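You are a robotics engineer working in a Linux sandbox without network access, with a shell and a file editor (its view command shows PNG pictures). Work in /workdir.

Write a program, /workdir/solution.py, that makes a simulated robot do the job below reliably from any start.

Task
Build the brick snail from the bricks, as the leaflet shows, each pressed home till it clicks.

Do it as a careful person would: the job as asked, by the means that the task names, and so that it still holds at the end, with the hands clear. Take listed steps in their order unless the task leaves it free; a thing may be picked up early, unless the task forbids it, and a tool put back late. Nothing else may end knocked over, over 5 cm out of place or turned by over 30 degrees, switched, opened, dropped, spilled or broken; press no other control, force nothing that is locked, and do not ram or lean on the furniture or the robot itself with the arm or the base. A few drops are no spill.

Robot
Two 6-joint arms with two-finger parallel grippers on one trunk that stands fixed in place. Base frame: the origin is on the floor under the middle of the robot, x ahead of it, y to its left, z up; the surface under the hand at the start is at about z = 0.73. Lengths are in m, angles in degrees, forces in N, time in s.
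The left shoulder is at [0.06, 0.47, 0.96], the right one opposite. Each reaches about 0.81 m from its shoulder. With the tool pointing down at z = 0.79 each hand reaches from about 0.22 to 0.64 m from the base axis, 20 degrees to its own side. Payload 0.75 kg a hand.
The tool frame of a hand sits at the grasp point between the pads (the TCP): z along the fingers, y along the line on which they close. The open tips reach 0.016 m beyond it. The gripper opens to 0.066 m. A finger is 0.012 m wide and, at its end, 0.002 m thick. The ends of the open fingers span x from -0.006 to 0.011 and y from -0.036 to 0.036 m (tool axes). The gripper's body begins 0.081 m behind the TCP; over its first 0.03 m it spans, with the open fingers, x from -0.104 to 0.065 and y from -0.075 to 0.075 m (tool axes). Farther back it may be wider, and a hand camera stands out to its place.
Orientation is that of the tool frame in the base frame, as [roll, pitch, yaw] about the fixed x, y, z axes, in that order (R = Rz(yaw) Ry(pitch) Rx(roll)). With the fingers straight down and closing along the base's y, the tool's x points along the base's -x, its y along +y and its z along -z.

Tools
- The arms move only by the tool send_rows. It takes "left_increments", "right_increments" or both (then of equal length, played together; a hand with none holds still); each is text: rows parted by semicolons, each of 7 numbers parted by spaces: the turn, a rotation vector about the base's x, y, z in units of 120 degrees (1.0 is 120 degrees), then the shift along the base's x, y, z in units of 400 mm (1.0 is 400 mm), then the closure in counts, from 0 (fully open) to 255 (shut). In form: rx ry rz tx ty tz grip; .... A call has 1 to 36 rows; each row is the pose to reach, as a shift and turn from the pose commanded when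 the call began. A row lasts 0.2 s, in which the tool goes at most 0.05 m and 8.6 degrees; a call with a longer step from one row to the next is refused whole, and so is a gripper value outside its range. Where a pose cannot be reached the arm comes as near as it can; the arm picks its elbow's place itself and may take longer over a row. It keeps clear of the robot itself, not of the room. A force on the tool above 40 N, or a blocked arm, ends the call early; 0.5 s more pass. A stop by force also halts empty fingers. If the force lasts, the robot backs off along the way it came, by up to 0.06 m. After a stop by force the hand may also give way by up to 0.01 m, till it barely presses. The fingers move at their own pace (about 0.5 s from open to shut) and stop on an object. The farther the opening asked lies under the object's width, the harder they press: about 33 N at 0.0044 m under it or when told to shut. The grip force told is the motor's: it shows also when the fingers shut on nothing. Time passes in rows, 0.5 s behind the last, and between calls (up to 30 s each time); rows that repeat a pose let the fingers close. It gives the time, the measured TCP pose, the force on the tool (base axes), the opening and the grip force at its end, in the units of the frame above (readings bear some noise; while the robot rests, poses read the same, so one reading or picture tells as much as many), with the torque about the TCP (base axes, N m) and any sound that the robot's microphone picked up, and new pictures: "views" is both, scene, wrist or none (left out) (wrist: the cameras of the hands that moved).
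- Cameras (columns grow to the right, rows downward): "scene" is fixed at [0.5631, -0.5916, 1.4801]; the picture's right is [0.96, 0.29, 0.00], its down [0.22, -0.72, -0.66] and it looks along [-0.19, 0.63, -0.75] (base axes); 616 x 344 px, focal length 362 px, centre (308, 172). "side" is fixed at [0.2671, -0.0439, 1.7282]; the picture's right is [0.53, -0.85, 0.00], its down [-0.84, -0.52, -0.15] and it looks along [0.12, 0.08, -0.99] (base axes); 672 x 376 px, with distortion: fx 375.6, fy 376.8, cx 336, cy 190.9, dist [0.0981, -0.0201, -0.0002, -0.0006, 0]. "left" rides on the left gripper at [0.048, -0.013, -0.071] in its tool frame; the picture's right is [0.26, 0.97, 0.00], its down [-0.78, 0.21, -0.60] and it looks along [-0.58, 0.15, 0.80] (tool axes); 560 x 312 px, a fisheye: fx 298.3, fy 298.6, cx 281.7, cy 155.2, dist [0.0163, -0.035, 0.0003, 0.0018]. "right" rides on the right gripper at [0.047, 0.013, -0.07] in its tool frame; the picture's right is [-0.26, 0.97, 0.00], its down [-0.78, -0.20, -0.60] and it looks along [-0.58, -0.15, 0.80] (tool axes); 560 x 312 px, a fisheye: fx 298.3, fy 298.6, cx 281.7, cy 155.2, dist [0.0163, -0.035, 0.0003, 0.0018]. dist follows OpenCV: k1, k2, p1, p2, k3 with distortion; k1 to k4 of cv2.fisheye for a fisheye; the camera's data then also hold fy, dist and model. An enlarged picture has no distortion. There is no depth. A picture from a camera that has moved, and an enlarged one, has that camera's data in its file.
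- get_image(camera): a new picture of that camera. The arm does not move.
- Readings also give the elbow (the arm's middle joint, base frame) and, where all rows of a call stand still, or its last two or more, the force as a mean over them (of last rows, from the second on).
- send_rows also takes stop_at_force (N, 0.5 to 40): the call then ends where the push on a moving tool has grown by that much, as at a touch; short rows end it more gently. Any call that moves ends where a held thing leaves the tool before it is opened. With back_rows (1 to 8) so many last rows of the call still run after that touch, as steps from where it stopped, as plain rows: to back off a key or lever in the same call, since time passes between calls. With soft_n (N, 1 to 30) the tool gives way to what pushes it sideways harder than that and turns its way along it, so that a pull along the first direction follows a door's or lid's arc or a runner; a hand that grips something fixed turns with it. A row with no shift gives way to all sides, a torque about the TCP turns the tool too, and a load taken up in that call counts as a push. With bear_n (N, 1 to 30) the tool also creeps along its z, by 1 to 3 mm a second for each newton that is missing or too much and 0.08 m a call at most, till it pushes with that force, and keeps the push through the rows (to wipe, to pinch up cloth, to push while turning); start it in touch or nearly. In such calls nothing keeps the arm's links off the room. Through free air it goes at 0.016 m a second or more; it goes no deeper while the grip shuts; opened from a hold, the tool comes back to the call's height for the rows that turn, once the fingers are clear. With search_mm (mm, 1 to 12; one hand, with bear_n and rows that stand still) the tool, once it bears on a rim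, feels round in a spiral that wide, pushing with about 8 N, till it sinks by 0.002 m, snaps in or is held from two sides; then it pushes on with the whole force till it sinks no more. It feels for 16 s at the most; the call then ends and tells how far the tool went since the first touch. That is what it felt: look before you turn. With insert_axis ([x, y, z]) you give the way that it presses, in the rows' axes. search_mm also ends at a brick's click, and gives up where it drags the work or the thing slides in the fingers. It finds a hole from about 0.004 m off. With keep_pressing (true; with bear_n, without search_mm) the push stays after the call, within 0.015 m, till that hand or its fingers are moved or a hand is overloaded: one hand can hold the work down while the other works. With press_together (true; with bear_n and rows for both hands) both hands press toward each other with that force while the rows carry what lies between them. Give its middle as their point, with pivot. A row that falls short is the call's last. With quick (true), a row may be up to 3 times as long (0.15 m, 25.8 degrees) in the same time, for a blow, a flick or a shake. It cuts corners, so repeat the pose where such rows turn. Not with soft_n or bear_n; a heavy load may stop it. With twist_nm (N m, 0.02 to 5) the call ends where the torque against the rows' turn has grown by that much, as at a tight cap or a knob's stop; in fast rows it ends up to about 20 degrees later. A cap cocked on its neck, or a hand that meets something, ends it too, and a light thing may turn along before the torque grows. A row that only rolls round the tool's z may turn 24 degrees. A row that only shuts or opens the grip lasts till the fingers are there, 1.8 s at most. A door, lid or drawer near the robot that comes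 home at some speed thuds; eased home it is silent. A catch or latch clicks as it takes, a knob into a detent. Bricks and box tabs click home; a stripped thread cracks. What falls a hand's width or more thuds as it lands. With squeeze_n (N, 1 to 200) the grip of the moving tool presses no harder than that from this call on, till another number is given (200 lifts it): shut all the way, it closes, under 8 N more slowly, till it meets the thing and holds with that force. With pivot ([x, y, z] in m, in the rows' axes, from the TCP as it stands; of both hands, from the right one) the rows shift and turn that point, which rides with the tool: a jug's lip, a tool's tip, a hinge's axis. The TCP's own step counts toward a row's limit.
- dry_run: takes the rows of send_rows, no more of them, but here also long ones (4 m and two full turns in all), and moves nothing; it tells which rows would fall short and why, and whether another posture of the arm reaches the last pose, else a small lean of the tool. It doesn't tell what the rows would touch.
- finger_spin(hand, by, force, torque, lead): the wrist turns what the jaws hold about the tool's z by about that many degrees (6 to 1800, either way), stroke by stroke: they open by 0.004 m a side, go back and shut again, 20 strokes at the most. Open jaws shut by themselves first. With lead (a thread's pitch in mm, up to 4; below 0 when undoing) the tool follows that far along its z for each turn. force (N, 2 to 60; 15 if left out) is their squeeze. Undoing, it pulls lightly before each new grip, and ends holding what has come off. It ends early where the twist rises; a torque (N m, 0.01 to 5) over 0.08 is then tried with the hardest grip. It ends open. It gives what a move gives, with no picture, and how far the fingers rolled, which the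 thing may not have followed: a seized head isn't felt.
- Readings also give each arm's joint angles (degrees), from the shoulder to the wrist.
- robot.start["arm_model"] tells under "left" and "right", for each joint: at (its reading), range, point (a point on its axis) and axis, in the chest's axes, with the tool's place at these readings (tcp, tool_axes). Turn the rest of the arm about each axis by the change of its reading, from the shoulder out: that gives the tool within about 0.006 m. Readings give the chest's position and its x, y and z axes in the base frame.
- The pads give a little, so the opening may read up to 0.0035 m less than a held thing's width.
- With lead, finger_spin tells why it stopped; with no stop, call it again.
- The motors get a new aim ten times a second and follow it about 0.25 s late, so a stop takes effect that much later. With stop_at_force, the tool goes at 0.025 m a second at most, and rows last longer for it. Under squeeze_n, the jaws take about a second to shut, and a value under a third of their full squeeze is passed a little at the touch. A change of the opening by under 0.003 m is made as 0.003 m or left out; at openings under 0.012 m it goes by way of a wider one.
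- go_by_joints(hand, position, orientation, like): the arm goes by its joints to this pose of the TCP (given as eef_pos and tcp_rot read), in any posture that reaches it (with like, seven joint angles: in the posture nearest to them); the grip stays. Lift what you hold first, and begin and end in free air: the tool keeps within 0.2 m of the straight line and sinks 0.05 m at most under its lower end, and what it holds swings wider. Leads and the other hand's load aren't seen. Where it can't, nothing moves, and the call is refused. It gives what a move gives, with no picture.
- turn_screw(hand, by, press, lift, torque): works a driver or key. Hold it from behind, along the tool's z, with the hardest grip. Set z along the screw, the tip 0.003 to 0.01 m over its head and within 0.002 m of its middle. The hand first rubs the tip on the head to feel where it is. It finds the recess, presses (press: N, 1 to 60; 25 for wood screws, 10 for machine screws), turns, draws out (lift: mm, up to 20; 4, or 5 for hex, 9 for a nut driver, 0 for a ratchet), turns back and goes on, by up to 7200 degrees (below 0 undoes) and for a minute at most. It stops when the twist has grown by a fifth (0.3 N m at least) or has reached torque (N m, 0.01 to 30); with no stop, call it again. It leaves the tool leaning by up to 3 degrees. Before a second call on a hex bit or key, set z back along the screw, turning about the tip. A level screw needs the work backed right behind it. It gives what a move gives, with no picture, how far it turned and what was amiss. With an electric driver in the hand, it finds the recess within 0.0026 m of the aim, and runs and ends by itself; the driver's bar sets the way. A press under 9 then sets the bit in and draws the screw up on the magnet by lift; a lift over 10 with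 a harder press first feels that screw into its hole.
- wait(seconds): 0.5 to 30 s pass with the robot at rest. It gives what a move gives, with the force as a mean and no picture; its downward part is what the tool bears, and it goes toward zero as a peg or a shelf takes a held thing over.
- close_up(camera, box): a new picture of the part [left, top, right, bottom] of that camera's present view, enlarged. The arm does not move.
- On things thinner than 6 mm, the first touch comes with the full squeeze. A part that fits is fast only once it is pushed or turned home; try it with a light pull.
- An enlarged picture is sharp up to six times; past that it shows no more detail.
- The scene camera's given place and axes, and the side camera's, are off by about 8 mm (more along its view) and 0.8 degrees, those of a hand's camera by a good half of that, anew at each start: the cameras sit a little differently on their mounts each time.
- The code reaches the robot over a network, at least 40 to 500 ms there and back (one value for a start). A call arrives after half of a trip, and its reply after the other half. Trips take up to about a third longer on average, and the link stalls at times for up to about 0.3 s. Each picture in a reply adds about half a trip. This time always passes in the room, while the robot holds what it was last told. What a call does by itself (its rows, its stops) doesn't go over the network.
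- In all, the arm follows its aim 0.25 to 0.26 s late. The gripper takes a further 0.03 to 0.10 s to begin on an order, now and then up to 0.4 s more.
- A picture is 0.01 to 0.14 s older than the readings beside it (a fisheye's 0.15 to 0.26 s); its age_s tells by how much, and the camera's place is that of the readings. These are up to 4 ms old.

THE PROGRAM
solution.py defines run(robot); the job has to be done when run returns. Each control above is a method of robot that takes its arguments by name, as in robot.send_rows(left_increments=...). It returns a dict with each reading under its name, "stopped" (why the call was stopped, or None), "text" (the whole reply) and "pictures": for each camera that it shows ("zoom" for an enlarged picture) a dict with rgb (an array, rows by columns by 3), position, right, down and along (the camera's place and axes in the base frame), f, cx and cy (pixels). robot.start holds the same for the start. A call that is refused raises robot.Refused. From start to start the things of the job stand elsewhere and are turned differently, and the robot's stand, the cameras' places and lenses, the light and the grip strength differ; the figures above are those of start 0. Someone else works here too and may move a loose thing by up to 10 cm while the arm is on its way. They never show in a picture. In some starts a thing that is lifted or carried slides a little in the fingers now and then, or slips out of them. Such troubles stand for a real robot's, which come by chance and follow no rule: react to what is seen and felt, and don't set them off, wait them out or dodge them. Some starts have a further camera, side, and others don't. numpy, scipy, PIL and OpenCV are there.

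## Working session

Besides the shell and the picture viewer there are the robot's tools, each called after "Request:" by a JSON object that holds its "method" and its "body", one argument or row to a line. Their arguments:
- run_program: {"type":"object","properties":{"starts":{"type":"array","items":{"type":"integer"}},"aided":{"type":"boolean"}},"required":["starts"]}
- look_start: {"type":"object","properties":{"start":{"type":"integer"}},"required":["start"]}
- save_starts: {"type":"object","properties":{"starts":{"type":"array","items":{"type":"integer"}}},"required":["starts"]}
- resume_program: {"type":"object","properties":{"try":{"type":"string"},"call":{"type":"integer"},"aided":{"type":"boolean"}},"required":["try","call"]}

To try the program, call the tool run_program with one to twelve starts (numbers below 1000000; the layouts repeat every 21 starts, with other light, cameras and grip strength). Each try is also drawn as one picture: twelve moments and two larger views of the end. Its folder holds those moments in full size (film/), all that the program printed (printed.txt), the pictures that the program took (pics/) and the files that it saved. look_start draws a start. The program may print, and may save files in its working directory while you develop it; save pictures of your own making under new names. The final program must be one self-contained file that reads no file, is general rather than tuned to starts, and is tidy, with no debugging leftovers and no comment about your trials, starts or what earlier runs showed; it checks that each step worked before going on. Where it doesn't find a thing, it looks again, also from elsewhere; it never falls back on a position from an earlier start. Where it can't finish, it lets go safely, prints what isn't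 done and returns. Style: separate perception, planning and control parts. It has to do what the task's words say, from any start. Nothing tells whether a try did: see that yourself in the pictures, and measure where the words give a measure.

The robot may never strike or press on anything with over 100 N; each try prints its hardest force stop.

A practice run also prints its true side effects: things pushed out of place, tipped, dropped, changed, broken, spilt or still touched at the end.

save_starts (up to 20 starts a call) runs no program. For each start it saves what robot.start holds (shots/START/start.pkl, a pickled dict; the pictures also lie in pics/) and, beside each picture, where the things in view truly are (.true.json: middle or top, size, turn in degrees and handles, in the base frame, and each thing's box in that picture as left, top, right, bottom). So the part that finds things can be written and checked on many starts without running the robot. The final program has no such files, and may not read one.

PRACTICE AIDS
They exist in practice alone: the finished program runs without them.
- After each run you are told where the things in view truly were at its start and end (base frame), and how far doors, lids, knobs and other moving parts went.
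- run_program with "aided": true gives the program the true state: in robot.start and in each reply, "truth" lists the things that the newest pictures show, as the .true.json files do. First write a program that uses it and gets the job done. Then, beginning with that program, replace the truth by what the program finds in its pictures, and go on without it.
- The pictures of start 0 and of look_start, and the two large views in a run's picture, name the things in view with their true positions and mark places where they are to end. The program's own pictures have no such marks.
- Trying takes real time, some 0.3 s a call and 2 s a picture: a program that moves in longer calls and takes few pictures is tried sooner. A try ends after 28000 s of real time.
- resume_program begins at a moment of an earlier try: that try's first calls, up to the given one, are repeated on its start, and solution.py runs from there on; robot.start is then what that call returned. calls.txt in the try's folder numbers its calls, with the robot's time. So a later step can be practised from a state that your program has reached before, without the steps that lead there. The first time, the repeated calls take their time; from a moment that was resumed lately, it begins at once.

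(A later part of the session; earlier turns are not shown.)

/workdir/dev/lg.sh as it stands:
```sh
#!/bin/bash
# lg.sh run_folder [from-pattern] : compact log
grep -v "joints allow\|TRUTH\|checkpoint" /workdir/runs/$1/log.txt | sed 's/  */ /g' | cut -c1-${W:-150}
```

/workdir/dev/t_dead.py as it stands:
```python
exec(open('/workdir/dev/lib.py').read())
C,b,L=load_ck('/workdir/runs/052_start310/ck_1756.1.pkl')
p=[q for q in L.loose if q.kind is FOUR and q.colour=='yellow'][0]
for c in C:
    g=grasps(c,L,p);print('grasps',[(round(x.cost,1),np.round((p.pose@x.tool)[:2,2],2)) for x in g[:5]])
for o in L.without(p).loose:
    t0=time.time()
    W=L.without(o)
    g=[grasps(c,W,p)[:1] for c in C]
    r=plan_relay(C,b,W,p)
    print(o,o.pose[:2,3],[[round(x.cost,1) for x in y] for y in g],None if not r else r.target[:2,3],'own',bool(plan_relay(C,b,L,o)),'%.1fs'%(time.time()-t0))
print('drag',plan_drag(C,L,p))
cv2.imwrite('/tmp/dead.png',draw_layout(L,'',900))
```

```bash
cd /workdir && cat src/i_hand.py
```

```text
# ======================================================================================
# Control: taking, carrying and setting bricks.
# ======================================================================================

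HOVER, RESTING, HOME, FLUSH = 6.5 * MM, 4.2 * MM, 2.2 * MM, 0.7 * MM
HARDEST_PUSH = 32
UNMOVED = covariance(8 * MM, 0.3 * MM, 0.05 * DEG, 1.5 * DEG)
LEVEL = covariance(10 * MM, 0.5 * MM, 0.1 * DEG, 5 * DEG)
ANYHOW = covariance(10 * MM, 5 * MM, 6 * DEG, 8 * DEG)


class Hand(Arm):
    """An arm at work on the layout.

    `load` is the piece in its fingers, `held` that piece's pose in the tool, `rest` the way it is to be set down.
    """

    def __init__(self, robot, side, layout):
        super().__init__(robot, side)
        self.layout = layout
        self.load = self.held = self.held_score = self.rest = None
        self.has_bearings = self.tried_put_down = False
        outward = np.sign(self.chain.shoulder[1])
        self.ready = flat_pose(0.3, 0.42 * outward, 0.98, 0) @ DOWN
        self.parked = self._post(70 * DEG * outward, 0.22, 0.98)
        bearings = np.array([10, -15, -40, -62]) * DEG * outward
        self.lookouts = [self._post(bearing, span, 1.0)
                         for span, fan in ((0.25, bearings), (0.52, bearings[::-1])) for bearing in fan]

    def _post(self, bearing, span, height):
        return flat_pose(*self.chain.shoulder[:2], height, bearing) @ shift(span) @ DOWN

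    def travel(self, goal, pace=1.0):
        """Goes up, across and down to the goal, no higher than the things on the way call for."""
        points = hand_points(self.opening)
        if self.load:
            points = np.r_[points, apply(self.held, self.load.kind.corners)]
        start = self.tool
        height = passing_height(self.chain, self.layout, start, goal, points)
        way = [raised(frame, height - frame[2, 3]) for frame in (start, goal) if height > frame[2, 3]]
        self.go(*way, goal, pace=pace)
        self.check_load()

    @property
    def empty(self):
        return self.opening < 8 * MM

    def check_load(self):
        if self.load and self.empty:
            raise Setback(f"the {self.load} is not in the hand")

    def slip_pose(self):
        """Where the load was if it has just slipped out: the arm runs on for a moment after that."""
        back = (self.came_from - self.tool)[:3, 3]
        return shift(*unit(back) * min(norm(back) / 2, 60 * MM)) @ self.tool @ self.held

    def stand_by(self):
        if self.miss(self.ready) > 0.03:
            self.go(raised(self.tool, max(0.87 - self.tool[2, 3], 0)), self.ready)

    def park(self):
        if self.miss(self.parked) > 0.03:
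            self.stand_by()
            self.go(self.parked)

    def sight(self, view, bodies, guess, radius, screens=(), unsure=LEVEL):
        """Fits a group within `radius` of the guess. Returns the fit if it is good enough."""
        kind, fits = bodies[0][0], []
        turnable = radius > 10 * MM and (kind.symmetry or toppled(guess))
        yaws = np.arange(-2, 3) * min(5 * DEG, 2 * MM / kind.half[0]) if turnable else [0]
        for rise, view.glare in ((0, 0), (0, GLARE), (6 * MM, GLARE), (-6 * MM, GLARE)):
            middle = raised(guess, rise)
            search = Search(view, apply(middle, UP * (kind.height + 2 * MM)), radius, norm(kind.half) + 25 * MM, GRAIN)
            tries = [search.best(bodies, nudged(middle, np.r_[0, 0, 0, UP * yaw]), screens) for yaw in yaws]
            fit = self.measure(view, bodies, max(tries, key=lambda found: found[0])[1], unsure, 3 * MM, screens)
            fit = self.measure(view, bodies, view.frame @ fit.pose, unsure, 1 * MM, screens)
            if kind is PLATE and radius > PITCH / 2:
                counted = count_studs(view, bodies, fit.pose, guess, screens)
                fit = self.measure(view, bodies, view.frame @ counted, unsure, 1 * MM, screens)
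            log('    sight', kind.form, kind.columns, 'rise', rise, '%.2f %.2f n%d' % (fit.score, fit.stud_score, fit.count), fmt(difference(view.frame @ fit.pose, guess))) #D
            if fit.count > 30 and fit.score > GOOD_FIT:
                return fit
            if fit.count > 30 and fit.score > FAIR_FIT and (fit.stud_score > 0.6 or toppled(guess)):
                fits.append(fit)
        fits or save(draw(view, bodies, fit.pose), 'lost') #D
        return max(fits, key=lambda fit: fit.score, default=None)

    def locate(self, piece, radius):
        """Looks for a piece and notes where it is, with what lies next to it. Returns the view and its pose in that."""
        view = self.look()
        if piece.astray and piece.kind is not PLATE:
            return self.locate_stray(view, piece, radius)
        bodies = self.layout.model() if piece.kind is PLATE else piece.kind.alone
        fit = self.sight(view, bodies, piece.pose, radius)
        if not fit:
            self.layout.doubted.append(piece.pose)
            raise Setback(f"the {piece} is not where it was seen")
        save(draw(view, bodies, fit.pose), 'locate') #D
        self.learn(view, fit, piece.pose, UNMOVED)
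        found = levelled(view.frame @ fit.pose, piece.pose[2, 3])
        moved = found[:3, 3] - piece.pose[:3, 3]
        piece.pose = found
        for other in self.layout.loose:
            gap = apart(other.pose, found) - norm(other.kind.half) - norm(piece.kind.half)
            if other is not piece and gap < 30 * MM:
                other.pose = shift(*moved) @ other.pose
        return view, fit.pose

    def locate_stray(self, view, piece, radius):
        kind, flat = piece.kind, piece.on_the_table
        plate = inverse(view.frame) @ self.layout.plate.pose if flat else self.see_model(view)
        screens = [(shape, plate @ at) for shape, at in self.layout.model()]
        fit = self.sight(view, kind.alone, piece.pose, radius, screens, LEVEL if flat else ANYHOW)
        if not fit:
            self.layout.lose(piece, piece.pose)
            raise Setback(f"the {piece} does not lie as it was seen")
        save(draw(view, kind.alone, fit.pose), 'stray') #D
        if flat:
            self.learn(view, fit, piece.pose, UNMOVED)
        found = view.frame @ fit.pose
        sunk = max(TABLE - apply(found, kind.outline)[:, 2].min(), 0)
        piece.pose = kind.settled(found) if flat else raised(found, sunk)
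        return view, fit.pose

    def see_model(self, view):
        """The plate's pose in a view, as seen if enough of it shows and else as reckoned."""
        model, plate = self.layout.model(), self.layout.plate
        shows = len(edges_in_sight(view, model, inverse(view.frame) @ plate.pose).point) > 400
        fit = shows and self.sight(view, model, plate.pose, 20 * MM)
        if fit:
            self.learn(view, fit, plate.pose, UNMOVED)
            plate.pose = view.frame @ fit.pose
        return inverse(view.frame) @ plate.pose

    def look_for(self, piece, spot, viewpoint):
        """Looks round a spot for a brick like this one that is not among the known ones; see find_stray."""
        self.grip(FULL_OPENING)
        self.travel(viewpoint)
        view = self.look()
        plate, view.glare = self.see_model(view), 0
        dump_view(self, view, piece, spot, plate) #D
        for other in self.layout.loose:
            view.block(apply(inverse(view.frame) @ other.pose, other.kind.outline), grow=8)
        found = find_stray(view, piece, spot, self.layout.model(), plate)
        f = found[1]; log('  SEEK', piece, spot, '%.0f' % found[0], None if f is None else (f[:3, 3], f[2, :3])); save(draw(view, piece.kind.alone, np.eye(4) if f is None else inverse(view.frame) @ f), 'seek') #D
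        return found

    def take_bearings(self):
        """Finds the camera's place on the hand and a first correction of the joints, over a brick."""
        self.stand_by()
        self.grip(FULL_OPENING)
        views = [self.look()]
        piece = min((piece for piece in self.layout.loose if piece.kind is not ROUND and not piece.astray),
                    default=self.layout.plate,
                    key=lambda piece: abs(apart(piece.pose, shift(*self.chain.shoulder)) - 0.42))
        outward = (piece.pose[:3, 3] - self.chain.shoulder)[:2]
        spot = self.chain.shoulder[:2] + unit(outward) * min(norm(outward), 0.55)
        for yaw in (25, -25, 0):
            self.travel(flat_pose(*spot, TABLE + 0.1, np.arctan2(*outward[::-1]) + yaw * DEG) @ DOWN)
            views.append(self.look())
        self.mount = fit_mount(views, self.mount, self.opening)
        log('  mount', self.mount[:3, 3]) #D
        self.locate(piece, 35 * MM)
        self.has_bearings = True

    def take(self, piece, grasp):
        """Brings the open fingers round a piece by sight and shuts them on it.

        Returns False if, seen from near by, the piece is out of reach for this grasp.
        """
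        self.grip(grasp.opening)
        self.travel(raised(piece.pose @ grasp.tool, 55 * MM))
        self.layout.foiled.append(piece.pose @ grasp.tool)
        self.locate(piece, 28 * MM)
        if not within_reach(self.chain, piece.pose @ grasp.tool):
            log('  BEYOND', (self.chain.solve(piece.pose @ grasp.tool) - self.chain.bias) / DEG) #D
            return False
        self.go(raised(piece.pose @ grasp.tool, 24 * MM), pace=0.6)
        self.locate(piece, 6 * MM)
        if not self.dip(piece.pose @ grasp.tool, 17 * MM):
            raise Setback(f"the fingers do not get down to the {piece}")
        seen = inverse(self.tool) @ piece.pose
        self.grip(0)
        log('    shut', self.opening, self.squeeze) #D
        self.load, self.held, self.held_score, self.rest = piece, between_the_pads(seen, piece.kind), 0.66, grasp.rest
        self.tried_put_down = False
        self.check_load()
        return True

    def pick_up(self, piece, grasp):
        if not self.take(piece, grasp):
            return False
        self.layout.loose.remove(piece)
        self.go(raised(self.tool, 28 * MM), pace=0.5)
        self.check_load()
        self.see_load(self.look())
        self.layout.foiled.pop()
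        return True

    def see_load(self, view):
        """Finds how the brick lies in the fingers; it may have slid."""
        fit = fit_held(view, self.load.kind, self.mount, self.held, self.held_score - 0.08)
        log('    held %.2f n%d' % (fit.score, fit.count), fmt(difference(self.mount @ fit.pose, self.held))) #D
        if fit.score < (0.36 if norm(difference(self.mount @ fit.pose, self.held)[:3]) < 1.5 * MM else 0.5):
            save(draw(view, self.load.kind.alone, fit.pose), 'badheld') #D
            raise Setback(f"the {self.load} does not lie right in the hand")
        self.held, self.held_score = self.mount @ fit.pose, fit.score

    def let_go(self):
        """Opens a little, so as not to touch anything else, and draws the fingers out upward."""
        margin = 4.5 * MM if self.load.kind is PLATE else 9 * MM
        self.grip(self.opening + margin)
        self.load = None
        self.go(raised(self.tool, 30 * MM), pace=0.5)

    def put_down(self, target):
        """Sets the brick on the table and lets go once the table carries it."""
        piece, self.tried_put_down = self.load, True
        self.layout.foiled.append(target @ inverse(self.held))
        self.travel(raised(target, 30 * MM) @ inverse(self.held))
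        with suppress(Setback):
            self.see_load(self.look())
        for depth in (3 * MM, 6 * MM, 10 * MM):
            goal = raised(target, -depth) @ inverse(self.held)
            self.go(goal, pace=0.3, into_touch=True)
            if self.tool[2, 3] > goal[2, 3] + 1.8 * MM:
                break
        self.check_load()
        self.layout.foiled.pop()
        piece.pose = piece.kind.settled(self.tool @ self.held)
        self.layout.loose = self.layout.without(piece).loose + [piece]
        self.let_go()

    def slide_plate(self, goal):
        """Pinches the plate by its studs and slides it over the table."""
        plate, solve = self.layout.plate, self.chain.solve
        grasp = next((grasp for grasp in grasps(self.chain, self.layout, plate)
                      if within_reach(self.chain, goal @ grasp.tool)
                      and abs(solve(goal @ grasp.tool) - solve(plate.pose @ grasp.tool))[5] < np.pi), None)
        if not grasp:
            raise Setback("the plate cannot be taken hold of")
        log('  plate grasp', grasp.cost, fmt(difference(grasp.tool, DOWN))) #D
        if not self.take(plate, grasp):
            return
        self.go(raised(goal, 1 * MM) @ inverse(self.held), pace=0.3, into_touch=True)
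        self.go(raised(goal, -1 * MM) @ inverse(self.held), into_touch=True)
        plate.pose = levelled(self.tool @ self.held)
        self.let_go()
        self.locate(plate, 20 * MM)
        self.layout.foiled.pop()

    def drag(self, piece, touch, move):
        """Rests the shut fingers lightly on a brick and draws it over the table."""
        self.grip(40 * MM)
        self.travel(raised(piece.pose @ touch, 45 * MM))
        self.layout.foiled.append(piece.pose @ touch)
        self.locate(piece, 28 * MM)
        self.grip(0)
        self.settle(raised(piece.pose @ touch, 12 * MM), 2 * MM)
        pressed = raised(piece.pose @ touch, -3 * MM)
        self.go(pressed, pace=0.3, into_touch=True)
        self.go(shift(*move) @ pressed, pace=0.2, into_touch=True)
        self.go(raised(self.tool, 30 * MM), pace=0.5)

    def see_site(self, *radii, stuck_at=None):
        """Finds the held brick and the plate in one picture. Returns whether the plate hangs on the brick."""
        self.check_load()
        view, plate, model = self.look(), self.layout.plate, self.layout.model()
        self.see_load(view)
        brick = inverse(self.mount) @ self.held
        screens = [(self.load.kind, brick)]
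        if stuck_at is not None and hangs_on(view, model, brick, stuck_at, screens):
            return True
        fits = (self.sight(view, model, plate.pose, radius, screens) for radius in radii)
        fit = next(filter(None, fits), None)
        if not fit:
            raise Setback("the plate is not where it was seen")
        save(draw(view, self.load.kind.alone, brick, draw(view, model, fit.pose, screens=screens), (255, 0, 255)), 'site') #D
        self.learn(view, fit, plate.pose, UNMOVED)
        plate.pose = view.frame @ fit.pose
        return False

    def offset(self, target):
        log('    REL', fmt(difference(inverse(self.layout.plate.pose) @ self.tool @ self.held, target))) #D
        return offset_from(self.layout.plate.pose @ target, self.tool @ self.held, self.load.kind)

    def find_studs(self, place, target):
        """Sets the held brick down again and again, until it sinks onto its studs."""
        layout, aim, touched = self.layout, target, None
        away = layout.plate.pose[:3, :3] @ open_side(layout, place)

        def tool_at(height):
            return layout.plate.pose @ raised(aim, height) @ inverse(self.held)

        self.travel(raised(self.run_up(tool_at(HOVER), away), 27 * MM))
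        self.see_site(28 * MM)
        for attempt in range(30):
            if self.popped:
                raise Setback("a brick of the model has come loose")
            self.go(*[] if touched is None else [raised(touched, 7 * MM)], self.run_up(tool_at(HOVER), away), pace=0.4)
            if self.see_site(6 * MM, 28 * MM, stuck_at=None if touched is None else aim):
                log('  HANGS') #D
                self.go(touched, pace=0.3, into_touch=True)
                return self.press_held()
            self.swoop(tool_at(HOVER), tool_at(2.2 * MM), tool_at(RESTING), max(0.6 - 0.1 * attempt, 0.35))
            if "click" in self.sounds:
                log('  SET', place, 'attempts', attempt + 1, self.sounds) #D
                return self.push(0)
            sideways, height = self.offset(aim)
            if sideways < 1.3 * MM or height < 3 * MM:
                if self.sinks(aim):
                    log('  SET', place, 'attempts', attempt + 1, self.sounds) #D
                    return None
                if place.kind is ROUND:
                    aim = self.apparent(target)
            touched = self.tool
        raise Setback(f"the {self.load} does not find its studs")

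    def apparent(self, target):
        """Where the round brick will seem to be once it is on its target.

        It is too small to tell its distance from the camera, but while it rests on the stud its height shows the error.
        """
        ray = (inverse(self.layout.plate.pose) @ self.tool @ (self.held - self.mount))[:3, 3]
        error = self.offset(target)[1] - RESTING
        log('    APPARENT', ray * error / ray[2] / MM) #D
        return shift(*ray * error / ray[2]) @ target if abs(error) < 3.8 * MM else target

    def sinks(self, target):
        """Leans on the brick where it has landed. Returns whether its studs have taken it in.

        Nothing is heard while a picture is taken, so the brick is given time to click before that.
        """
        if self.load.kind is ROUND:
            return self.ease_in()
        self.push(min(1.1 * self.squeeze, 24))
        if "click" not in self.sounds:
            self.hold_still()
        if "click" not in self.sounds:
            self.see_site(6 * MM, 28 * MM)
        if "click" in self.sounds or sum(self.offset(target)) > 3.5 * MM:
            self.push(0)
            return "click" in self.sounds
        self.press_held()
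        if "click" not in self.sounds:
            self.see_site(6 * MM, 28 * MM)
        return "click" in self.sounds or self.offset(target)[1] < HOME

    def press_held(self):
        if self.load.kind is ROUND:
            self.ease_in()
        else:
            self.press(min(1.2 * self.squeeze, HARDEST_PUSH))

    def ease_in(self):
        """Presses a round brick harder step by step, as long as it gives. Returns whether it did.

        It stands on the overhang, which bears little: so the push leans toward the neck.
        """
        heights = []
        for force in np.arange(2, 12, 1.2):
            self.push(force, self.layout.plate.pose[:3, :3] @ (-0.2, 0, -1))
            heights.append(self.tool[2, 3])
            stuck = len(heights) > 3 and heights[-4] - heights[-1] < 0.6 * MM
            if self.sounds or stuck or heights[0] - heights[-1] > 7 * MM:
                break
        self.push(0)
        return "click" in self.sounds or heights[0] - heights[-1] > 1.2 * MM

    def press(self, most):
        """Presses harder step by step until something is heard."""
        floor = self.tool[2, 3] - 9 * MM
        for force in np.arange(min(most, 20), most + 1, 3):
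            if not self.sounds and norm(self.force) < 34 and self.tool[2, 3] > floor:
                self.push(force)
        self.push(0)

    def set_brick(self, place):
        """Sets the held brick on its studs and presses it."""
        targets = seatings(self.chain, self.layout, place, inverse(self.held))
        if not targets:
            raise Setback(f"the {self.load} cannot be set as it is held")
        self.sounds = ""
        self.find_studs(place, targets[0][1])

    def go_over(self, place):
        """Goes above a built brick. Returns the tool's pose, in the plate's frame, for pressing on its studs."""
        plate = self.layout.plate
        holds = [shift(*pressing_spot(place)) @ twin @ shift(z=FINGER_TIP) @ DOWN
                 for twin in (ROUND if place.kind is ROUND else FOUR).twins()]
        hold = min(holds, key=lambda hold: norm(self.chain.solve(plate.pose @ hold) - self.joints))
        self.travel(raised(plate.pose @ hold, 30 * MM))
        return hold

    def press_from_above(self, place):
        """Presses on a brick's studs with the finger ends. Returns whether something clicked."""
        plate = self.layout.plate
        self.grip(0 if place.kind is ROUND else PITCH - 2 * MM)
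        hold = self.go_over(place)
        self.locate(plate, 12 * MM)
        self.settle(raised(plate.pose @ hold, 9 * MM), 1.8 * MM)
        self.sounds = ""
        self.go(raised(plate.pose @ hold, -1 * MM), pace=0.2, into_touch=True)
        if place.kind is ROUND:
            self.ease_in()
        else:
            self.press(HARDEST_PUSH)
        self.go(raised(self.tool, 30 * MM), pace=0.5)
        return "click" in self.sounds

    def inspect(self, place):
        """How far a built brick stands above its place; infinitely far if it is not seen there."""
        self.grip(FULL_OPENING)
        if self.miss(raised(self.layout.plate.pose @ place.pose, 60 * MM)) > 20 * MM:
            self.go_over(place)
        view, plate = self.locate(self.layout.plate, 12 * MM)
        return misfit(view, self.layout.model(), plate, place)
```

```bash
cd /workdir && cat dev/lib.py && time python3 dev/t_dead.py
```

```text
import glob,sys,pickle,json,time,os
src=''.join(open(f).read() for f in sorted(glob.glob('/workdir/src/[a-y]_*.py')))
open('/tmp/_all.py','w').write(src)
exec(compile(src,'/tmp/_all.py','exec'))
sys.path.insert(0,'/workdir')
from dev.mont import mont
np.set_printoptions(precision=3,suppress=True,linewidth=200)
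def log(*a): pass
def save(*a): pass
def kind_of(name):
    if 'plate' in name: return PLATE
    if 'sloped' in name: return SLOPE
    if 'round' in name: return ROUND
    for k,v in (('by-two',TWO),('by-three',THREE),('by-four',FOUR)):
        if k in name: return v
def true_pose(t):
    return flat_pose(t['centre'][0],t['centre'][1],t['foot_top_z'][0],t['yaw']*DEG)
def draw(view,bodies,frame,img=None,col=(0,255,255),screens=(),k=1):
    if img is None: img=cv2.resize(np.ascontiguousarray(view.rgb[...,::-1]),None,fx=k,fy=k,interpolation=cv2.INTER_CUBIC)
    e=edges_in_sight(view,bodies,frame,screens)
    for p in view.project(apply(frame,e.point)):
        p=(p+.5)*k-.5
        cv2.circle(img,tuple(np.rint(p*16).astype(int)),14,col,-1,cv2.LINE_AA,4)
    return img
def fmt(d): return '[%6.1f %6.1f %6.1f | %5.1f %5.1f %5.1f]'%(*(d[:3]/MM),*(d[3:]/DEG))
from dev.plot import plot
BGR=dict(yellow=(0,190,240),red=(0,0,220),white=(200,200,200),blue=(220,60,0),black=(0,0,0),green=(60,160,40))
def draw_layout(L,title='',k=450,extra=()):
    im=np.full((int(.7*k),int(1.1*k),3),255,np.uint8)
    P=lambda p:np.rint(np.stack([(.58-p[...,1])*k,(.82-p[...,0])*k],-1)).astype(np.int32)
    g=L.ground.grid[::2,::2].reshape(-1,3)
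    for p in P(g[L.ground.room(g)>0]): cv2.circle(im,tuple(p),3,(225,240,245),-1)
    for p in P(g[L.ground.gap(g)<=0]): cv2.circle(im,tuple(p),2,(90,90,90),-1)
    for y in(.47,-.47):
        for r in(.57,.70): cv2.circle(im,tuple(P(np.array([.06,y]))),int(r*k),(180,180,180),1)
    def box(c,col,th=-1):
        q=P(apply(c.pose,box_corners((*-c.half,0),(*c.half,0))))
        cv2.drawContours(im,[cv2.convexHull(q)],-1,col,th)
    for p in [L.plate]+L.loose: box(column_of(p.kind,p.pose),BGR[p.colour])
    for b in L.built: box(column_of(b.kind,L.plate.pose@b.pose),BGR[b.colour])
    for c in extra: box(c,(255,0,255),1)
    cv2.putText(im,title,(5,15),0,.5,(0,0,0));return im
def load_pic(path):
    d=json.load(open(path[:-4]+'.json'));d['rgb']=cv2.imread(path)[...,::-1];return d
def nominal_mount(s,side):
    d=pickle.load(open(f'/workdir/shots/{s}/start.pkl','rb'))
    tool=pose(Rotation.from_euler('xyz',d[side+'_tcp_rot'],degrees=True).as_matrix(),d[side+'_eef_pos'])
    return inverse(tool)@View(d['pictures'][side]).frame
def draw_fingers(v,mount,opening,img=None,col=(0,255,255)):
    if img is None: img=np.ascontiguousarray(v.rgb[...,::-1]).copy()
    for p in v.project(finger_outline(v,mount,opening)[0]): cv2.circle(img,tuple(np.rint(p*16).astype(int)),16,col,-1,cv2.LINE_AA,4)
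    return img
def draw_top(*a): pass
KINDS=[TWO,THREE,FOUR,SLOPE,ROUND,PLATE]
def load_ck(path):
    state=pickle.load(open(path,'rb'));d=pickle.load(open('/workdir/shots/0/start.pkl','rb'))
    C=[Chain(d['arm_model'][s],shift(0,0,.96)) for s in('left','right')]
    for c,g in zip(C,state['gives']): c.bias=g[2]
    L=Layout();L.plate=Piece('green',PLATE,state['plate']);L.built=[LEAFLET[k] for k in state['built']]
    L.loose=[Piece(c,KINDS[k],p) for c,k,p in state['loose']];G=L.ground=Ground.__new__(Ground)
    G.__dict__.update({k:(v.astype(np.float32) if v.dtype!=bool else v) for k,v in state['ground'].items()})
    G.grid=np.stack(np.broadcast_arrays(np.arange(AREA_NEAR,AREA_FAR,G.CELL)[:,None],np.arange(-AREA_SIDE,AREA_SIDE,G.CELL),TABLE),-1)
    G.blocks=[Column(*b) for b in state.get('blocks',[])];G.litter=[]
    return C,(None if state['builder'] is None else C[state['builder']]),L
grasps [(np.float64(2.2), array([ 0.02, -0.42])), (np.float64(2.3), array([ 0.02, -0.5 ])), (np.float64(2.4), array([ 0.02, -0.5 ])), (np.float64(2.4), array([ 0.02, -0.57])), (np.float64(2.4), array([ 0.02, -0.5 ]))]
grasps []
yellow 2x3 brick [ 0.334 -0.033] [[np.float64(2.2)], []] None own True 2.9s
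yellow 2x2 slope [ 0.512 -0.204] [[np.float64(2.2)], []] None own True 0.9s
blue 2x4 brick [ 0.518 -0.366] [[np.float64(2.2)], []] None own True 1.6s
white 2x2 brick [ 0.675 -0.345] [[np.float64(2.2)], []] None own True 1.3s
red 2x2 slope [ 0.309 -0.092] [[np.float64(2.2)], []] None own True 2.0s
white 2x3 brick [ 0.363 -0.289] [[np.float64(2.2)], []] None own True 2.8s
white 2x2 brick [ 0.429 -0.247] [[np.float64(2.2)], []] None own True 1.7s
red 2x2 slope [ 0.576 -0.281] [[np.float64(2.2)], []] None own True 1.9s
red 2x3 brick [0.51  0.179] [[np.float64(2.2)], []] None own False 0.4s
yellow 2x2 brick [0.337 0.198] [[np.float64(2.2)], []] None own False 0.3s
black round [0.517 0.084] [[np.float64(2.2)], []] None own True 1.3s
black round [0.437 0.051] [[np.float64(2.2)], []] None own True 4.0s
drag Drag(chain=<__main__.Chain object at 0x7fa489136a50>, tool=array([[ 0.615,  0.771, -0.165,  0.018],
       [ 0.745, -0.637, -0.2  ,  0.002],
       [-0.259,  0.   , -0.966,  0.036],
       [ 0.   ,  0.   ,  0.   ,  1.   ]]), move=array([-0.005,  0.03 ,  0.   ]))
real	0m24.327s
user	0m24.321s
sys	0m0.092s
```

View /tmp/dead.png

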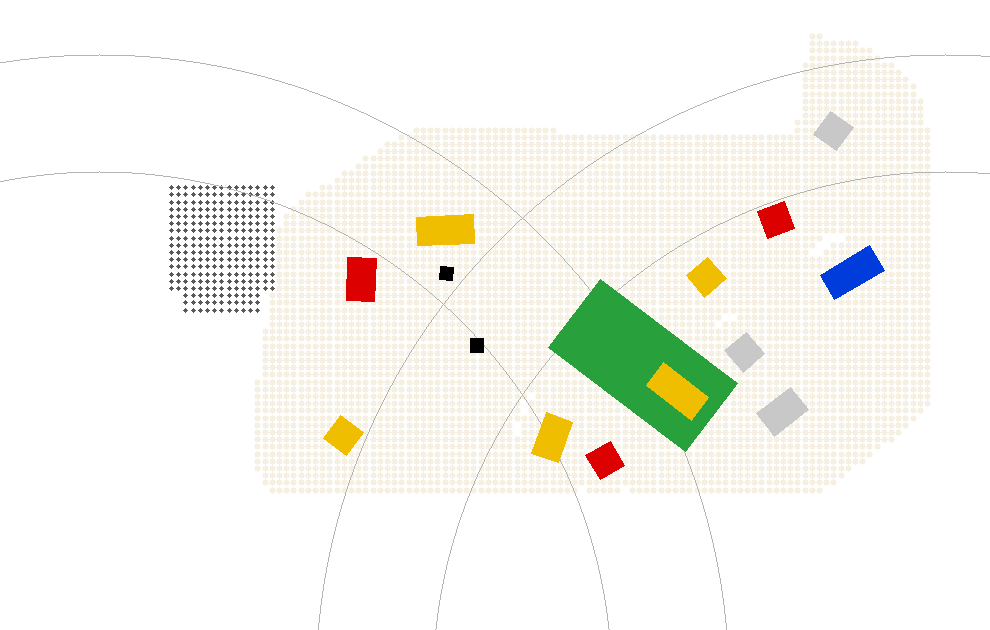

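```bash
cd /workdir && W=190 dev/lg.sh 052_start310 | grep -n "=====\|SETBACK\|SET \|RELAY\|DRAG\|PICK\|STOP\|HANGS\|TOP\|MEND\|TEXT\|SITE\|BEYOND\|SEEK\|WAY\|  to" | head -90; ls runs/052_start310/ck_*; ls /tmp/F_* | head -80 | tr '\n' ' '
```

```text
13:===== yellow 2x4 brick
14:SITE [ 0.06 -0.47 0.96] [-165.0 -60.0 0.0 | 0.0 0.0 45.0]
22:RELAY yellow 2x2 slope [ 0.462 -0.179 0.73 ] [0. 0. 1.] right 0.15 0.0476 lean [0. 0.]
39:SITE [ 0.06 -0.47 0.96] [-165.0 -60.0 0.0 | 0.0 0.0 45.0]
44: BEYOND [35.296 69.628 31.346 -1.587 78.557 46.933]
45:SITE [ 0.06 -0.47 0.96] [-165.0 -45.0 0.0 | 0.0 0.0 -15.0]
46:RELAY white 2x2 brick [ 0.418 -0.112 0.73 ] [0. 0. 1.] right 0.05 0.0476 lean [0. 0.]
67:SITE [ 0.06 -0.47 0.96] [-165.0 -45.0 0.0 | 0.0 0.0 -15.0]
75:SETBACK the green plate is not where it was seen 
84:===== yellow 2x4 brick
85:SITE [ 0.06 -0.47 0.96] [-150.0 0.0 0.0 | 0.0 0.0 -30.0]
87:RELAY red 2x2 slope [ 0.569 -0.27 0.73 ] [0. 0. 1.] right 0.11 0.0476 lean [-0. 0.]
104:SITE [ 0.06 -0.47 0.96] [-150.0 0.0 0.0 | 0.0 0.0 -30.0]
112:SETBACK the green plate is not where it was seen 
121:===== yellow 2x4 brick
122:SITE [ 0.06 -0.47 0.96] [-150.0 0.0 0.0 | 0.0 0.0 -30.0]
143:PICK yellow 2x4 brick [ 0.318 -0.193] 0.32 0.0476
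173:SETBACK the plate is not where it was seen 
300:===== yellow 2x4 brick
301:SITE [ 0.06 -0.47 0.96] [ -75.0 -60.0 0.0 | 0.0 0.0 0.0]
303:RELAY yellow 2x2 slope [ 0.35 -0.111 0.73 ] [0. 0. 1.] right 0.02 0.0476 lean [0. 0.]
320:SITE [ 0.06 -0.47 0.96] [ -75.0 -60.0 0.0 | 0.0 0.0 0.0]
329:RELAY red 2x2 slope [ 0.452 -0.012 0.73 ] [0. 0. 1.] left 0.49 0.0476 lean [0.259 0. ]
346:SITE [ 0.06 -0.47 0.96] [ -75.0 -60.0 0.0 | 0.0 0.0 0.0]
363:SETBACK the yellow 2x4 brick cannot be taken where it lies 
447:===== yellow 2x4 brick
448:DRAG yellow 2x4 brick [ 0.357 -0.194] [-0.023 -0.019 0. ] lean [0. 0.]
536:RELAY yellow 2x4 brick [ 0.349 -0.203 0.73 ] [0. 0. 1.] right 0.63 0.0476 lean [0. 0.]
555:PICK yellow 2x4 brick [ 0.416 -0.369] 0.02 0.0476
565:SETBACK the yellow 2x4 brick is not where it was seen 
576:===== yellow 2x4 brick
578:PICK yellow 2x4 brick [ 0.441 -0.36 ] 0.03 0.0476
608: SET yellow 2x4 brick attempts 2 heard: click
613:===== yellow 2x4 brick
614:SETBACK the yellow 2x4 brick cannot be taken where it lies 
625:===== yellow 2x4 brick
626:SETBACK the yellow 2x4 brick cannot be taken where it lies 
635:===== yellow 2x4 brick
636:SETBACK the yellow 2x4 brick cannot be taken where it lies 
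645:===== yellow 2x4 brick
646:SETBACK the yellow 2x4 brick cannot be taken where it lies 
655:===== yellow 2x4 brick
656:SETBACK the yellow 2x4 brick cannot be taken where it lies 
665:===== yellow 2x4 brick
666:SETBACK the yellow 2x4 brick cannot be taken where it lies 
675:===== yellow 2x4 brick
676:SETBACK the yellow 2x4 brick cannot be taken where it lies 
685:===== yellow 2x4 brick
686:SETBACK the yellow 2x4 brick cannot be taken where it lies 
runs/052_start310/ck_0017.5.pkl
runs/052_start310/ck_0157.9.pkl
runs/052_start310/ck_0235.3.pkl
runs/052_start310/ck_0825.8.pkl
runs/052_start310/ck_1241.7.pkl
runs/052_start310/ck_1661.5.pkl
runs/052_start310/ck_1745.2.pkl
runs/052_start310/ck_1756.1.pkl
/tmp/F_0_scene.pkl /tmp/F_0_side.pkl /tmp/F_13_scene.pkl /tmp/F_13_side.pkl /tmp/F_16_scene.pkl /tmp/F_16_side.pkl /tmp/F_17_scene.pkl /tmp/F_17_side.pkl /tmp/F_1_scene.pkl /tmp/F_1_side.pkl /tmp/F_2_scene.pkl /tmp/F_2_side.pkl /tmp/F_42_scene.pkl /tmp/F_42_side.pkl /tmp/F_43_scene.pkl /tmp/F_43_side.pkl /tmp/F_45_scene.pkl /tmp/F_45_side.pkl /tmp/F_46_scene.pkl /tmp/F_46_side.pkl /tmp/F_47_scene.pkl /tmp/F_47_side.pkl /tmp/F_48_scene.pkl /tmp/F_48_side.pkl /tmp/F_50_scene.pkl /tmp/F_50_side.pkl /tmp/F_52_scene.pkl /tmp/F_52_side.pkl /tmp/F_53_scene.pkl /tmp/F_53_side.pkl /tmp/F_54_scene.pkl /tmp/F_54_side.pkl /tmp/F_56_scene.pkl /tmp/F_56_side.pkl /tmp/F_57_scene.pkl /tmp/F_57_side.pkl /tmp/F_7_scene.pkl /tmp/F_7_side.pkl /tmp/F_9_scene.pkl /tmp/F_9_side.pkl 
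```

```bash
cd /workdir && for d in runs/*/; do f=$(ls $d/ck_* 2>/dev/null | head -1); [ -n "$f" ] && s=${d##*start} && s=${s%/} && echo "$((s%21)) $f"; done | sort -n | awk '{a[$1]=a[$1]" "$2} END{for(k in a) print k, a[k]}' | sort -n | cut -c1-220; cat dev/dbg.py; cat dev/sub.py; grep -n "class Ground" -A62 src/e_finding.py
```

```text
0  runs/028_start0//ck_0014.7.pkl runs/030_start0//ck_0016.6.pkl runs/033_start0//ck_0016.6.pkl
1  runs/028_start1//ck_0013.9.pkl runs/030_start1//ck_0015.5.pkl runs/033_start1//ck_0015.5.pkl runs/039_start211//ck_0016.3.pkl
2  runs/033_start2//ck_0015.5.pkl runs/039_start212//ck_0017.6.pkl
3  runs/019_start3//ck_0012.5.pkl runs/022_start3//ck_0012.5.pkl runs/026_start3//ck_0012.5.pkl runs/028_start3//ck_0014.4.pkl runs/030_start3//ck_0016.3.pkl runs/038_start108//ck_0016.0.pkl
4  runs/026_start4//ck_0012.7.pkl runs/028_start4//ck_0014.7.pkl runs/030_start4//ck_0016.8.pkl runs/034_start4//ck_0016.8.pkl
5  runs/033_start5//ck_0015.2.pkl runs/039_start215//ck_0016.0.pkl runs/042_start5//ck_0015.2.pkl runs/049_start215//ck_0016.0.pkl
6  runs/026_start6//ck_0011.6.pkl runs/028_start6//ck_0013.5.pkl runs/030_start6//ck_0015.2.pkl runs/038_start111//ck_0016.0.pkl runs/052_start300//ck_0066.5.pkl
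7  runs/033_start7//ck_0016.3.pkl runs/039_start217//ck_0016.2.pkl runs/049_start217//ck_0016.2.pkl runs/052_start301//ck_0015.9.pkl
8  runs/033_start8//ck_0015.7.pkl runs/037_start8//ck_0015.7.pkl runs/042_start8//ck_0015.7.pkl runs/052_start302//ck_0015.3.pkl
9  runs/022_start9//ck_0011.8.pkl runs/026_start9//ck_0011.8.pkl runs/033_start9//ck_0015.3.pkl runs/049_start219//ck_0052.3.pkl runs/052_start303//ck_0015.7.pkl
10  runs/026_start10//ck_0012.7.pkl runs/028_start10//ck_0014.8.pkl runs/030_start10//ck_0016.8.pkl runs/038_start115//ck_0015.6.pkl runs/052_start304//ck_0015.4.pkl
11  runs/030_start11//ck_0016.3.pkl runs/038_start116//ck_0015.0.pkl runs/052_start305//ck_0016.1.pkl
12  runs/019_start12//ck_0011.6.pkl runs/022_start12//ck_0011.6.pkl runs/026_start12//ck_0011.6.pkl runs/033_start12//ck_0015.3.pkl runs/037_start12//ck_0015.3.pkl runs/039_start222//ck_0016.2.pkl runs/042_start12//ck_00
13  runs/019_start13//ck_0012.0.pkl runs/022_start13//ck_0012.0.pkl runs/034_start13//ck_0015.8.pkl runs/037_start13//ck_0015.8.pkl runs/039_start223//ck_0016.4.pkl runs/042_start13//ck_0015.8.pkl runs/044_start13//ck_00
14  runs/034_start14//ck_0015.4.pkl runs/038_start14//ck_0015.4.pkl runs/052_start308//ck_0016.2.pkl
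15  runs/034_start15//ck_0016.1.pkl runs/052_start309//ck_0016.1.pkl
16  runs/034_start16//ck_0016.0.pkl runs/038_start16//ck_0016.0.pkl runs/052_start310//ck_0017.5.pkl
17  runs/034_start17//ck_0015.4.pkl runs/052_start311//ck_0015.4.pkl
18  runs/034_start18//ck_0016.5.pkl runs/044_start18//ck_0016.5.pkl
19  runs/030_start19//ck_0016.4.pkl runs/038_start124//ck_0015.6.pkl runs/039_start229//ck_0179.2.pkl
20  runs/034_start20//ck_0016.2.pkl runs/038_start20//ck_0016.2.pkl runs/044_start20//ck_0016.2.pkl runs/045_start20//ck_1607.8.pkl runs/046_start20//ck_1607.8.pkl


import pickle, builtins, time
np.set_printoptions(precision=3,suppress=True,linewidth=220)
LOG=open('log.txt','w')
def log(*a): builtins.print(*a,file=LOG,flush=True)
def fmt(d): return '[%6.1f %6.1f %6.1f |%5.1f %5.1f %5.1f]'%(*(d[:3]/MM),*(d[3:]/DEG))
def draw(view,bodies,frame,img=None,col=(0,255,255),screens=()):
    if img is None: img=np.ascontiguousarray(view.rgb[...,::-1]).copy()
    e=edges_in_sight(view,bodies,frame,screens)
    for p in view.project(apply(frame,e.point)):
        cv2.circle(img,tuple(np.rint(p*16).astype(int)),10,col,-1,cv2.LINE_AA,4)
    return img
N=[0]
def save(img,tag):
    N[0]+=1;cv2.imwrite('v%03d_%s.jpg'%(N[0],tag),img);log('      pic',N[0],tag)
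def draw_top(top,F):
    img=np.ascontiguousarray(top.rgb[...,::-1]).copy()
    for f in F: draw(top,f.kind.alone,inverse(top.frame)@f.pose,img)
    save(img,'top')
def draw_plan(job): log('  LOOSE',[(str(p),np.round(p.pose[:2,3],3).tolist()) for p in job.layout.loose],job.layout.plate.pose[:2,3],yaw_of(job.layout.plate.pose)/DEG,[(b.pose[:2,3],b.half) for b in job.layout.ground.blocks],'litter',[(p.spot[:2],p.tint) for p in job.layout.ground.litter])
def checkpoint(job):
    r=job.robot;state=dict(builder=job.chains.index(job.builder) if job.builder else None,
        hands=[{k:v for k,v in h.__dict__.items() if k in('doubt','aim_is_guess','closure','aim','looked_from','mount','has_bearings')} for h in job.hands],gives=[(h.give.terms,h.give.doubt,h.chain.bias) for h in job.hands],
        plate=job.layout.plate.pose,loose=[(p.colour,KINDS_.index(p.kind),p.pose) for p in job.layout.loose],built=[LEAFLET.index(b) for b in job.layout.built],cams=job.fixed_cameras,
        blocks=[tuple(b) for b in job.layout.ground.blocks],ground={k:(v.astype(np.float16) if v.dtype!=bool else v) for k,v in job.layout.ground.__dict__.items() if k not in('grid','blocks','litter')})
    t=max(h.reply['time'] for h in job.hands);pickle.dump(state,open('ck_%06.1f.pkl'%t,'wb'));log('  checkpoint',t)
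KINDS_=[TWO,THREE,FOUR,SLOPE,ROUND,PLATE]
def restore(robot,path):
    now=robot.start
    class R:
        start=pickle.load(open('/workdir/shots/0/start.pkl','rb'))
    job=Job(R);job.robot=robot;state=pickle.load(open(path,'rb'));job.fixed_cameras=state.get('cams',job.fixed_cameras)
    for k,(h,d) in enumerate(zip(job.hands,state['hands'])):
        h.__dict__.update(d);h.robot=robot;h._note(now);h.give.terms,h.give.doubt,h.chain.bias=state['gives'][k]
    job.builder=None if state['builder'] is None else job.chains[state['builder']]
    L=job.layout;L.plate=Piece('green',PLATE,state['plate']);L.built=[LEAFLET[k] for k in state['built']]
    L.loose=[Piece(c,KINDS_[k],p) for c,k,p in state['loose']];G=L.ground=Ground.__new__(Ground)
    G.__dict__.update({k:(v.astype(np.float32) if v.dtype!=bool else v) for k,v in state['ground'].items()})
    G.grid=np.stack(np.broadcast_arrays(np.arange(AREA_NEAR,AREA_FAR,G.CELL)[:,None],np.arange(-AREA_SIDE,AREA_SIDE,G.CELL),TABLE),-1)
    G.blocks=[Column(*b) for b in state.get('blocks',[])];G.litter=[];job.clicked=set(L.built);job.home=set(L.built)
    return job
def dump_view(hand,view,piece,spot,plate):
    L=hand.layout
    pickle.dump(dict(rgb=view.rgb,f=view.focal,centre=view.centre,frame=view.frame,blocked=view.blocked,piece=(piece.colour,KINDS_.index(piece.kind)),spot=spot,plate=plate,
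        built=[LEAFLET.index(b) for b in L.built],loose=[(p.colour,KINDS_.index(p.kind),p.pose) for p in L.loose]),open('sv_%03d.pkl'%(N[0]+1),'wb'))
def sub(path, a, b):
    path='/workdir/'+path
    s=open(path).read()
    assert s.count(a)==1, (path,a,s.count(a))
    open(path,'w').write(s.replace(a,b))
def between(path, a, b, new):
    path='/workdir/'+path
    s=open(path).read()
    assert s.count(a)==1, (path,a,s.count(a))
    i=s.index(a); j=s.index(b,i+1) if b else len(s)
    open(path,'w').write(s[:i]+new+s[j:])
274:class Ground:
275-    """A map of where the table is bare but for the parts.
276-
277-    It is made from a view `top`, and from `rest`, the same with the parts blocked out.
278-    `blocks` are the dark boxes that stand on the table, `litter` is what is small and unknown there.
279-    """
280-
281-    CELL = 5 * GRAIN
282-
283-    def __init__(self, top, rest, sightings, earlier=None):
284-        ticks = np.arange(AREA_NEAR, AREA_FAR, self.CELL), np.arange(-AREA_SIDE, AREA_SIDE, self.CELL)
285-        self.grid = np.stack(np.broadcast_arrays(ticks[0][:, None], ticks[1], TABLE), -1)
286-        pixels = top.pixels(self.grid)
287-        slope = np.sqrt(sum((part ** 2).mean(2) for part in gradients(top.log, 1.5)))
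288-        smooth = (lookup(cv2.dilate(slope, np.ones((5, 5))), pixels) < 0.024) & top.shows(pixels)
289-        labels = cv2.connectedComponents(self._grown(smooth, -8 * MM).astype(np.uint8), connectivity=4)[1]
290-        bare, parts = np.zeros_like(smooth), np.zeros_like(smooth)
291-        for sighting in sightings:
292-            gaps = level_gaps(self.grid, column_of(sighting.kind, sighting.pose))
293-            votes = np.bincount(labels[gaps < 40 * MM], minlength=2)[1:]
294-            bare |= (labels == votes.argmax() + 1) & (votes.max() > 0)
295-            parts |= gaps < 22 * MM
296-        grey = cv2.GaussianBlur(top.log.mean(2), (0, 0), 2)
297-        dark = (grey < np.median(lookup(grey, pixels)[bare | parts]) - 0.45).astype(np.uint8) & (top.blocked == 0)
298-        strays = np.unique(labels[~self._hull(parts) | (lookup(dark, pixels) > 0)])
299-        bare = self._grown(self._grown(bare | (labels > 0) & ~np.isin(labels, strays), 14 * MM), -6 * MM)
300-        table = self._hull(bare)
301-        self.extent = self._grown(self._hull(parts), 60 * MM) | (earlier.extent if earlier else False)
302-        self.ever_clear = self._grown(bare | parts & table, -8 * MM) | (earlier.ever_clear if earlier else False)
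303-        free = (bare | parts & table) & self.extent
304-        self._room = self._depth(free) - self._depth(~free)
305-        self.litter = self._litter(rest, pixels, bare)
306-        shade = (lookup(dark, pixels) > 0) & smooth & ~parts
307-        self.blocks = self._blocks(top, shade, table & ~bare, top.shows(pixels)) or (earlier.blocks if earlier else [])
308-
309-    def _litter(self, rest, pixels, bare):
310-        """Small patches on the table whose colour is neither its own nor that of a shadow on it."""
311-        colours = lookup(cv2.GaussianBlur(rest.log, (0, 0), 1.5), pixels)
312-        off = colours - np.median(colours[bare], axis=0)
313-        unlike = (np.linalg.norm(hues(off), axis=2) > 0.09) | (off.mean(2) < -0.7)
314-        patches = self._patches(self._grown(unlike & rest.shows(pixels), -1.2 * self.CELL))
315-        return [Litter(self.grid[patch].mean(0), tint_of(colours[patch])) for patch in patches
316-                if 3 <= patch.sum() < (70 * MM / self.CELL) ** 2 and self.ever_clear[patch].mean() > 0.5]
317-
318-    def _blocks(self, top, dark, covered, shown):
319-        """Boxes, each put where its outline takes in most of a dark patch and least of the bare table."""
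320-        blocks = []
321-        for patch in self._patches(self._grown(self._grown(dark, -10 * MM), 14 * MM)):
322-            if (patch & covered).sum() > (40 * MM / self.CELL) ** 2:
323-                votes = patch - 0.03 * shown - self.ever_clear
324-                spots = self.grid[::2, ::2][self._grown(patch, 30 * MM)[::2, ::2]]
325-                spot = max(spots, key=lambda spot: votes[self._outline(top, spot + BOX)].sum())
326-                log('  box?', spot, '%.2f' % (patch[self._outline(top, spot + BOX) & shown].mean()), patch[self._outline(top, spot + BOX)].sum()) #D
327-                if patch[self._outline(top, spot + BOX) & shown].mean() > 0.4:
328-                    blocks += [Column(shift(*spot[:2] + at), half, TABLE + BOX[-1, 2] + 2 * MM)
329-                               for at, half in BOX_AND_STICKER]
330-        return blocks
331-
332-    def _outline(self, top, corners):
333-        """The cells that a convex body hides in a view from above."""
334-        cells = (top.ground(top.pixels(corners), TABLE) - self.grid[0, 0])[:, 1::-1] / self.CELL
335-        return cv2.fillConvexPoly(np.zeros(self.grid.shape[:2], np.uint8),
336-                                  cv2.convexHull(np.rint(cells).astype(np.int32)), 1) > 0
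```

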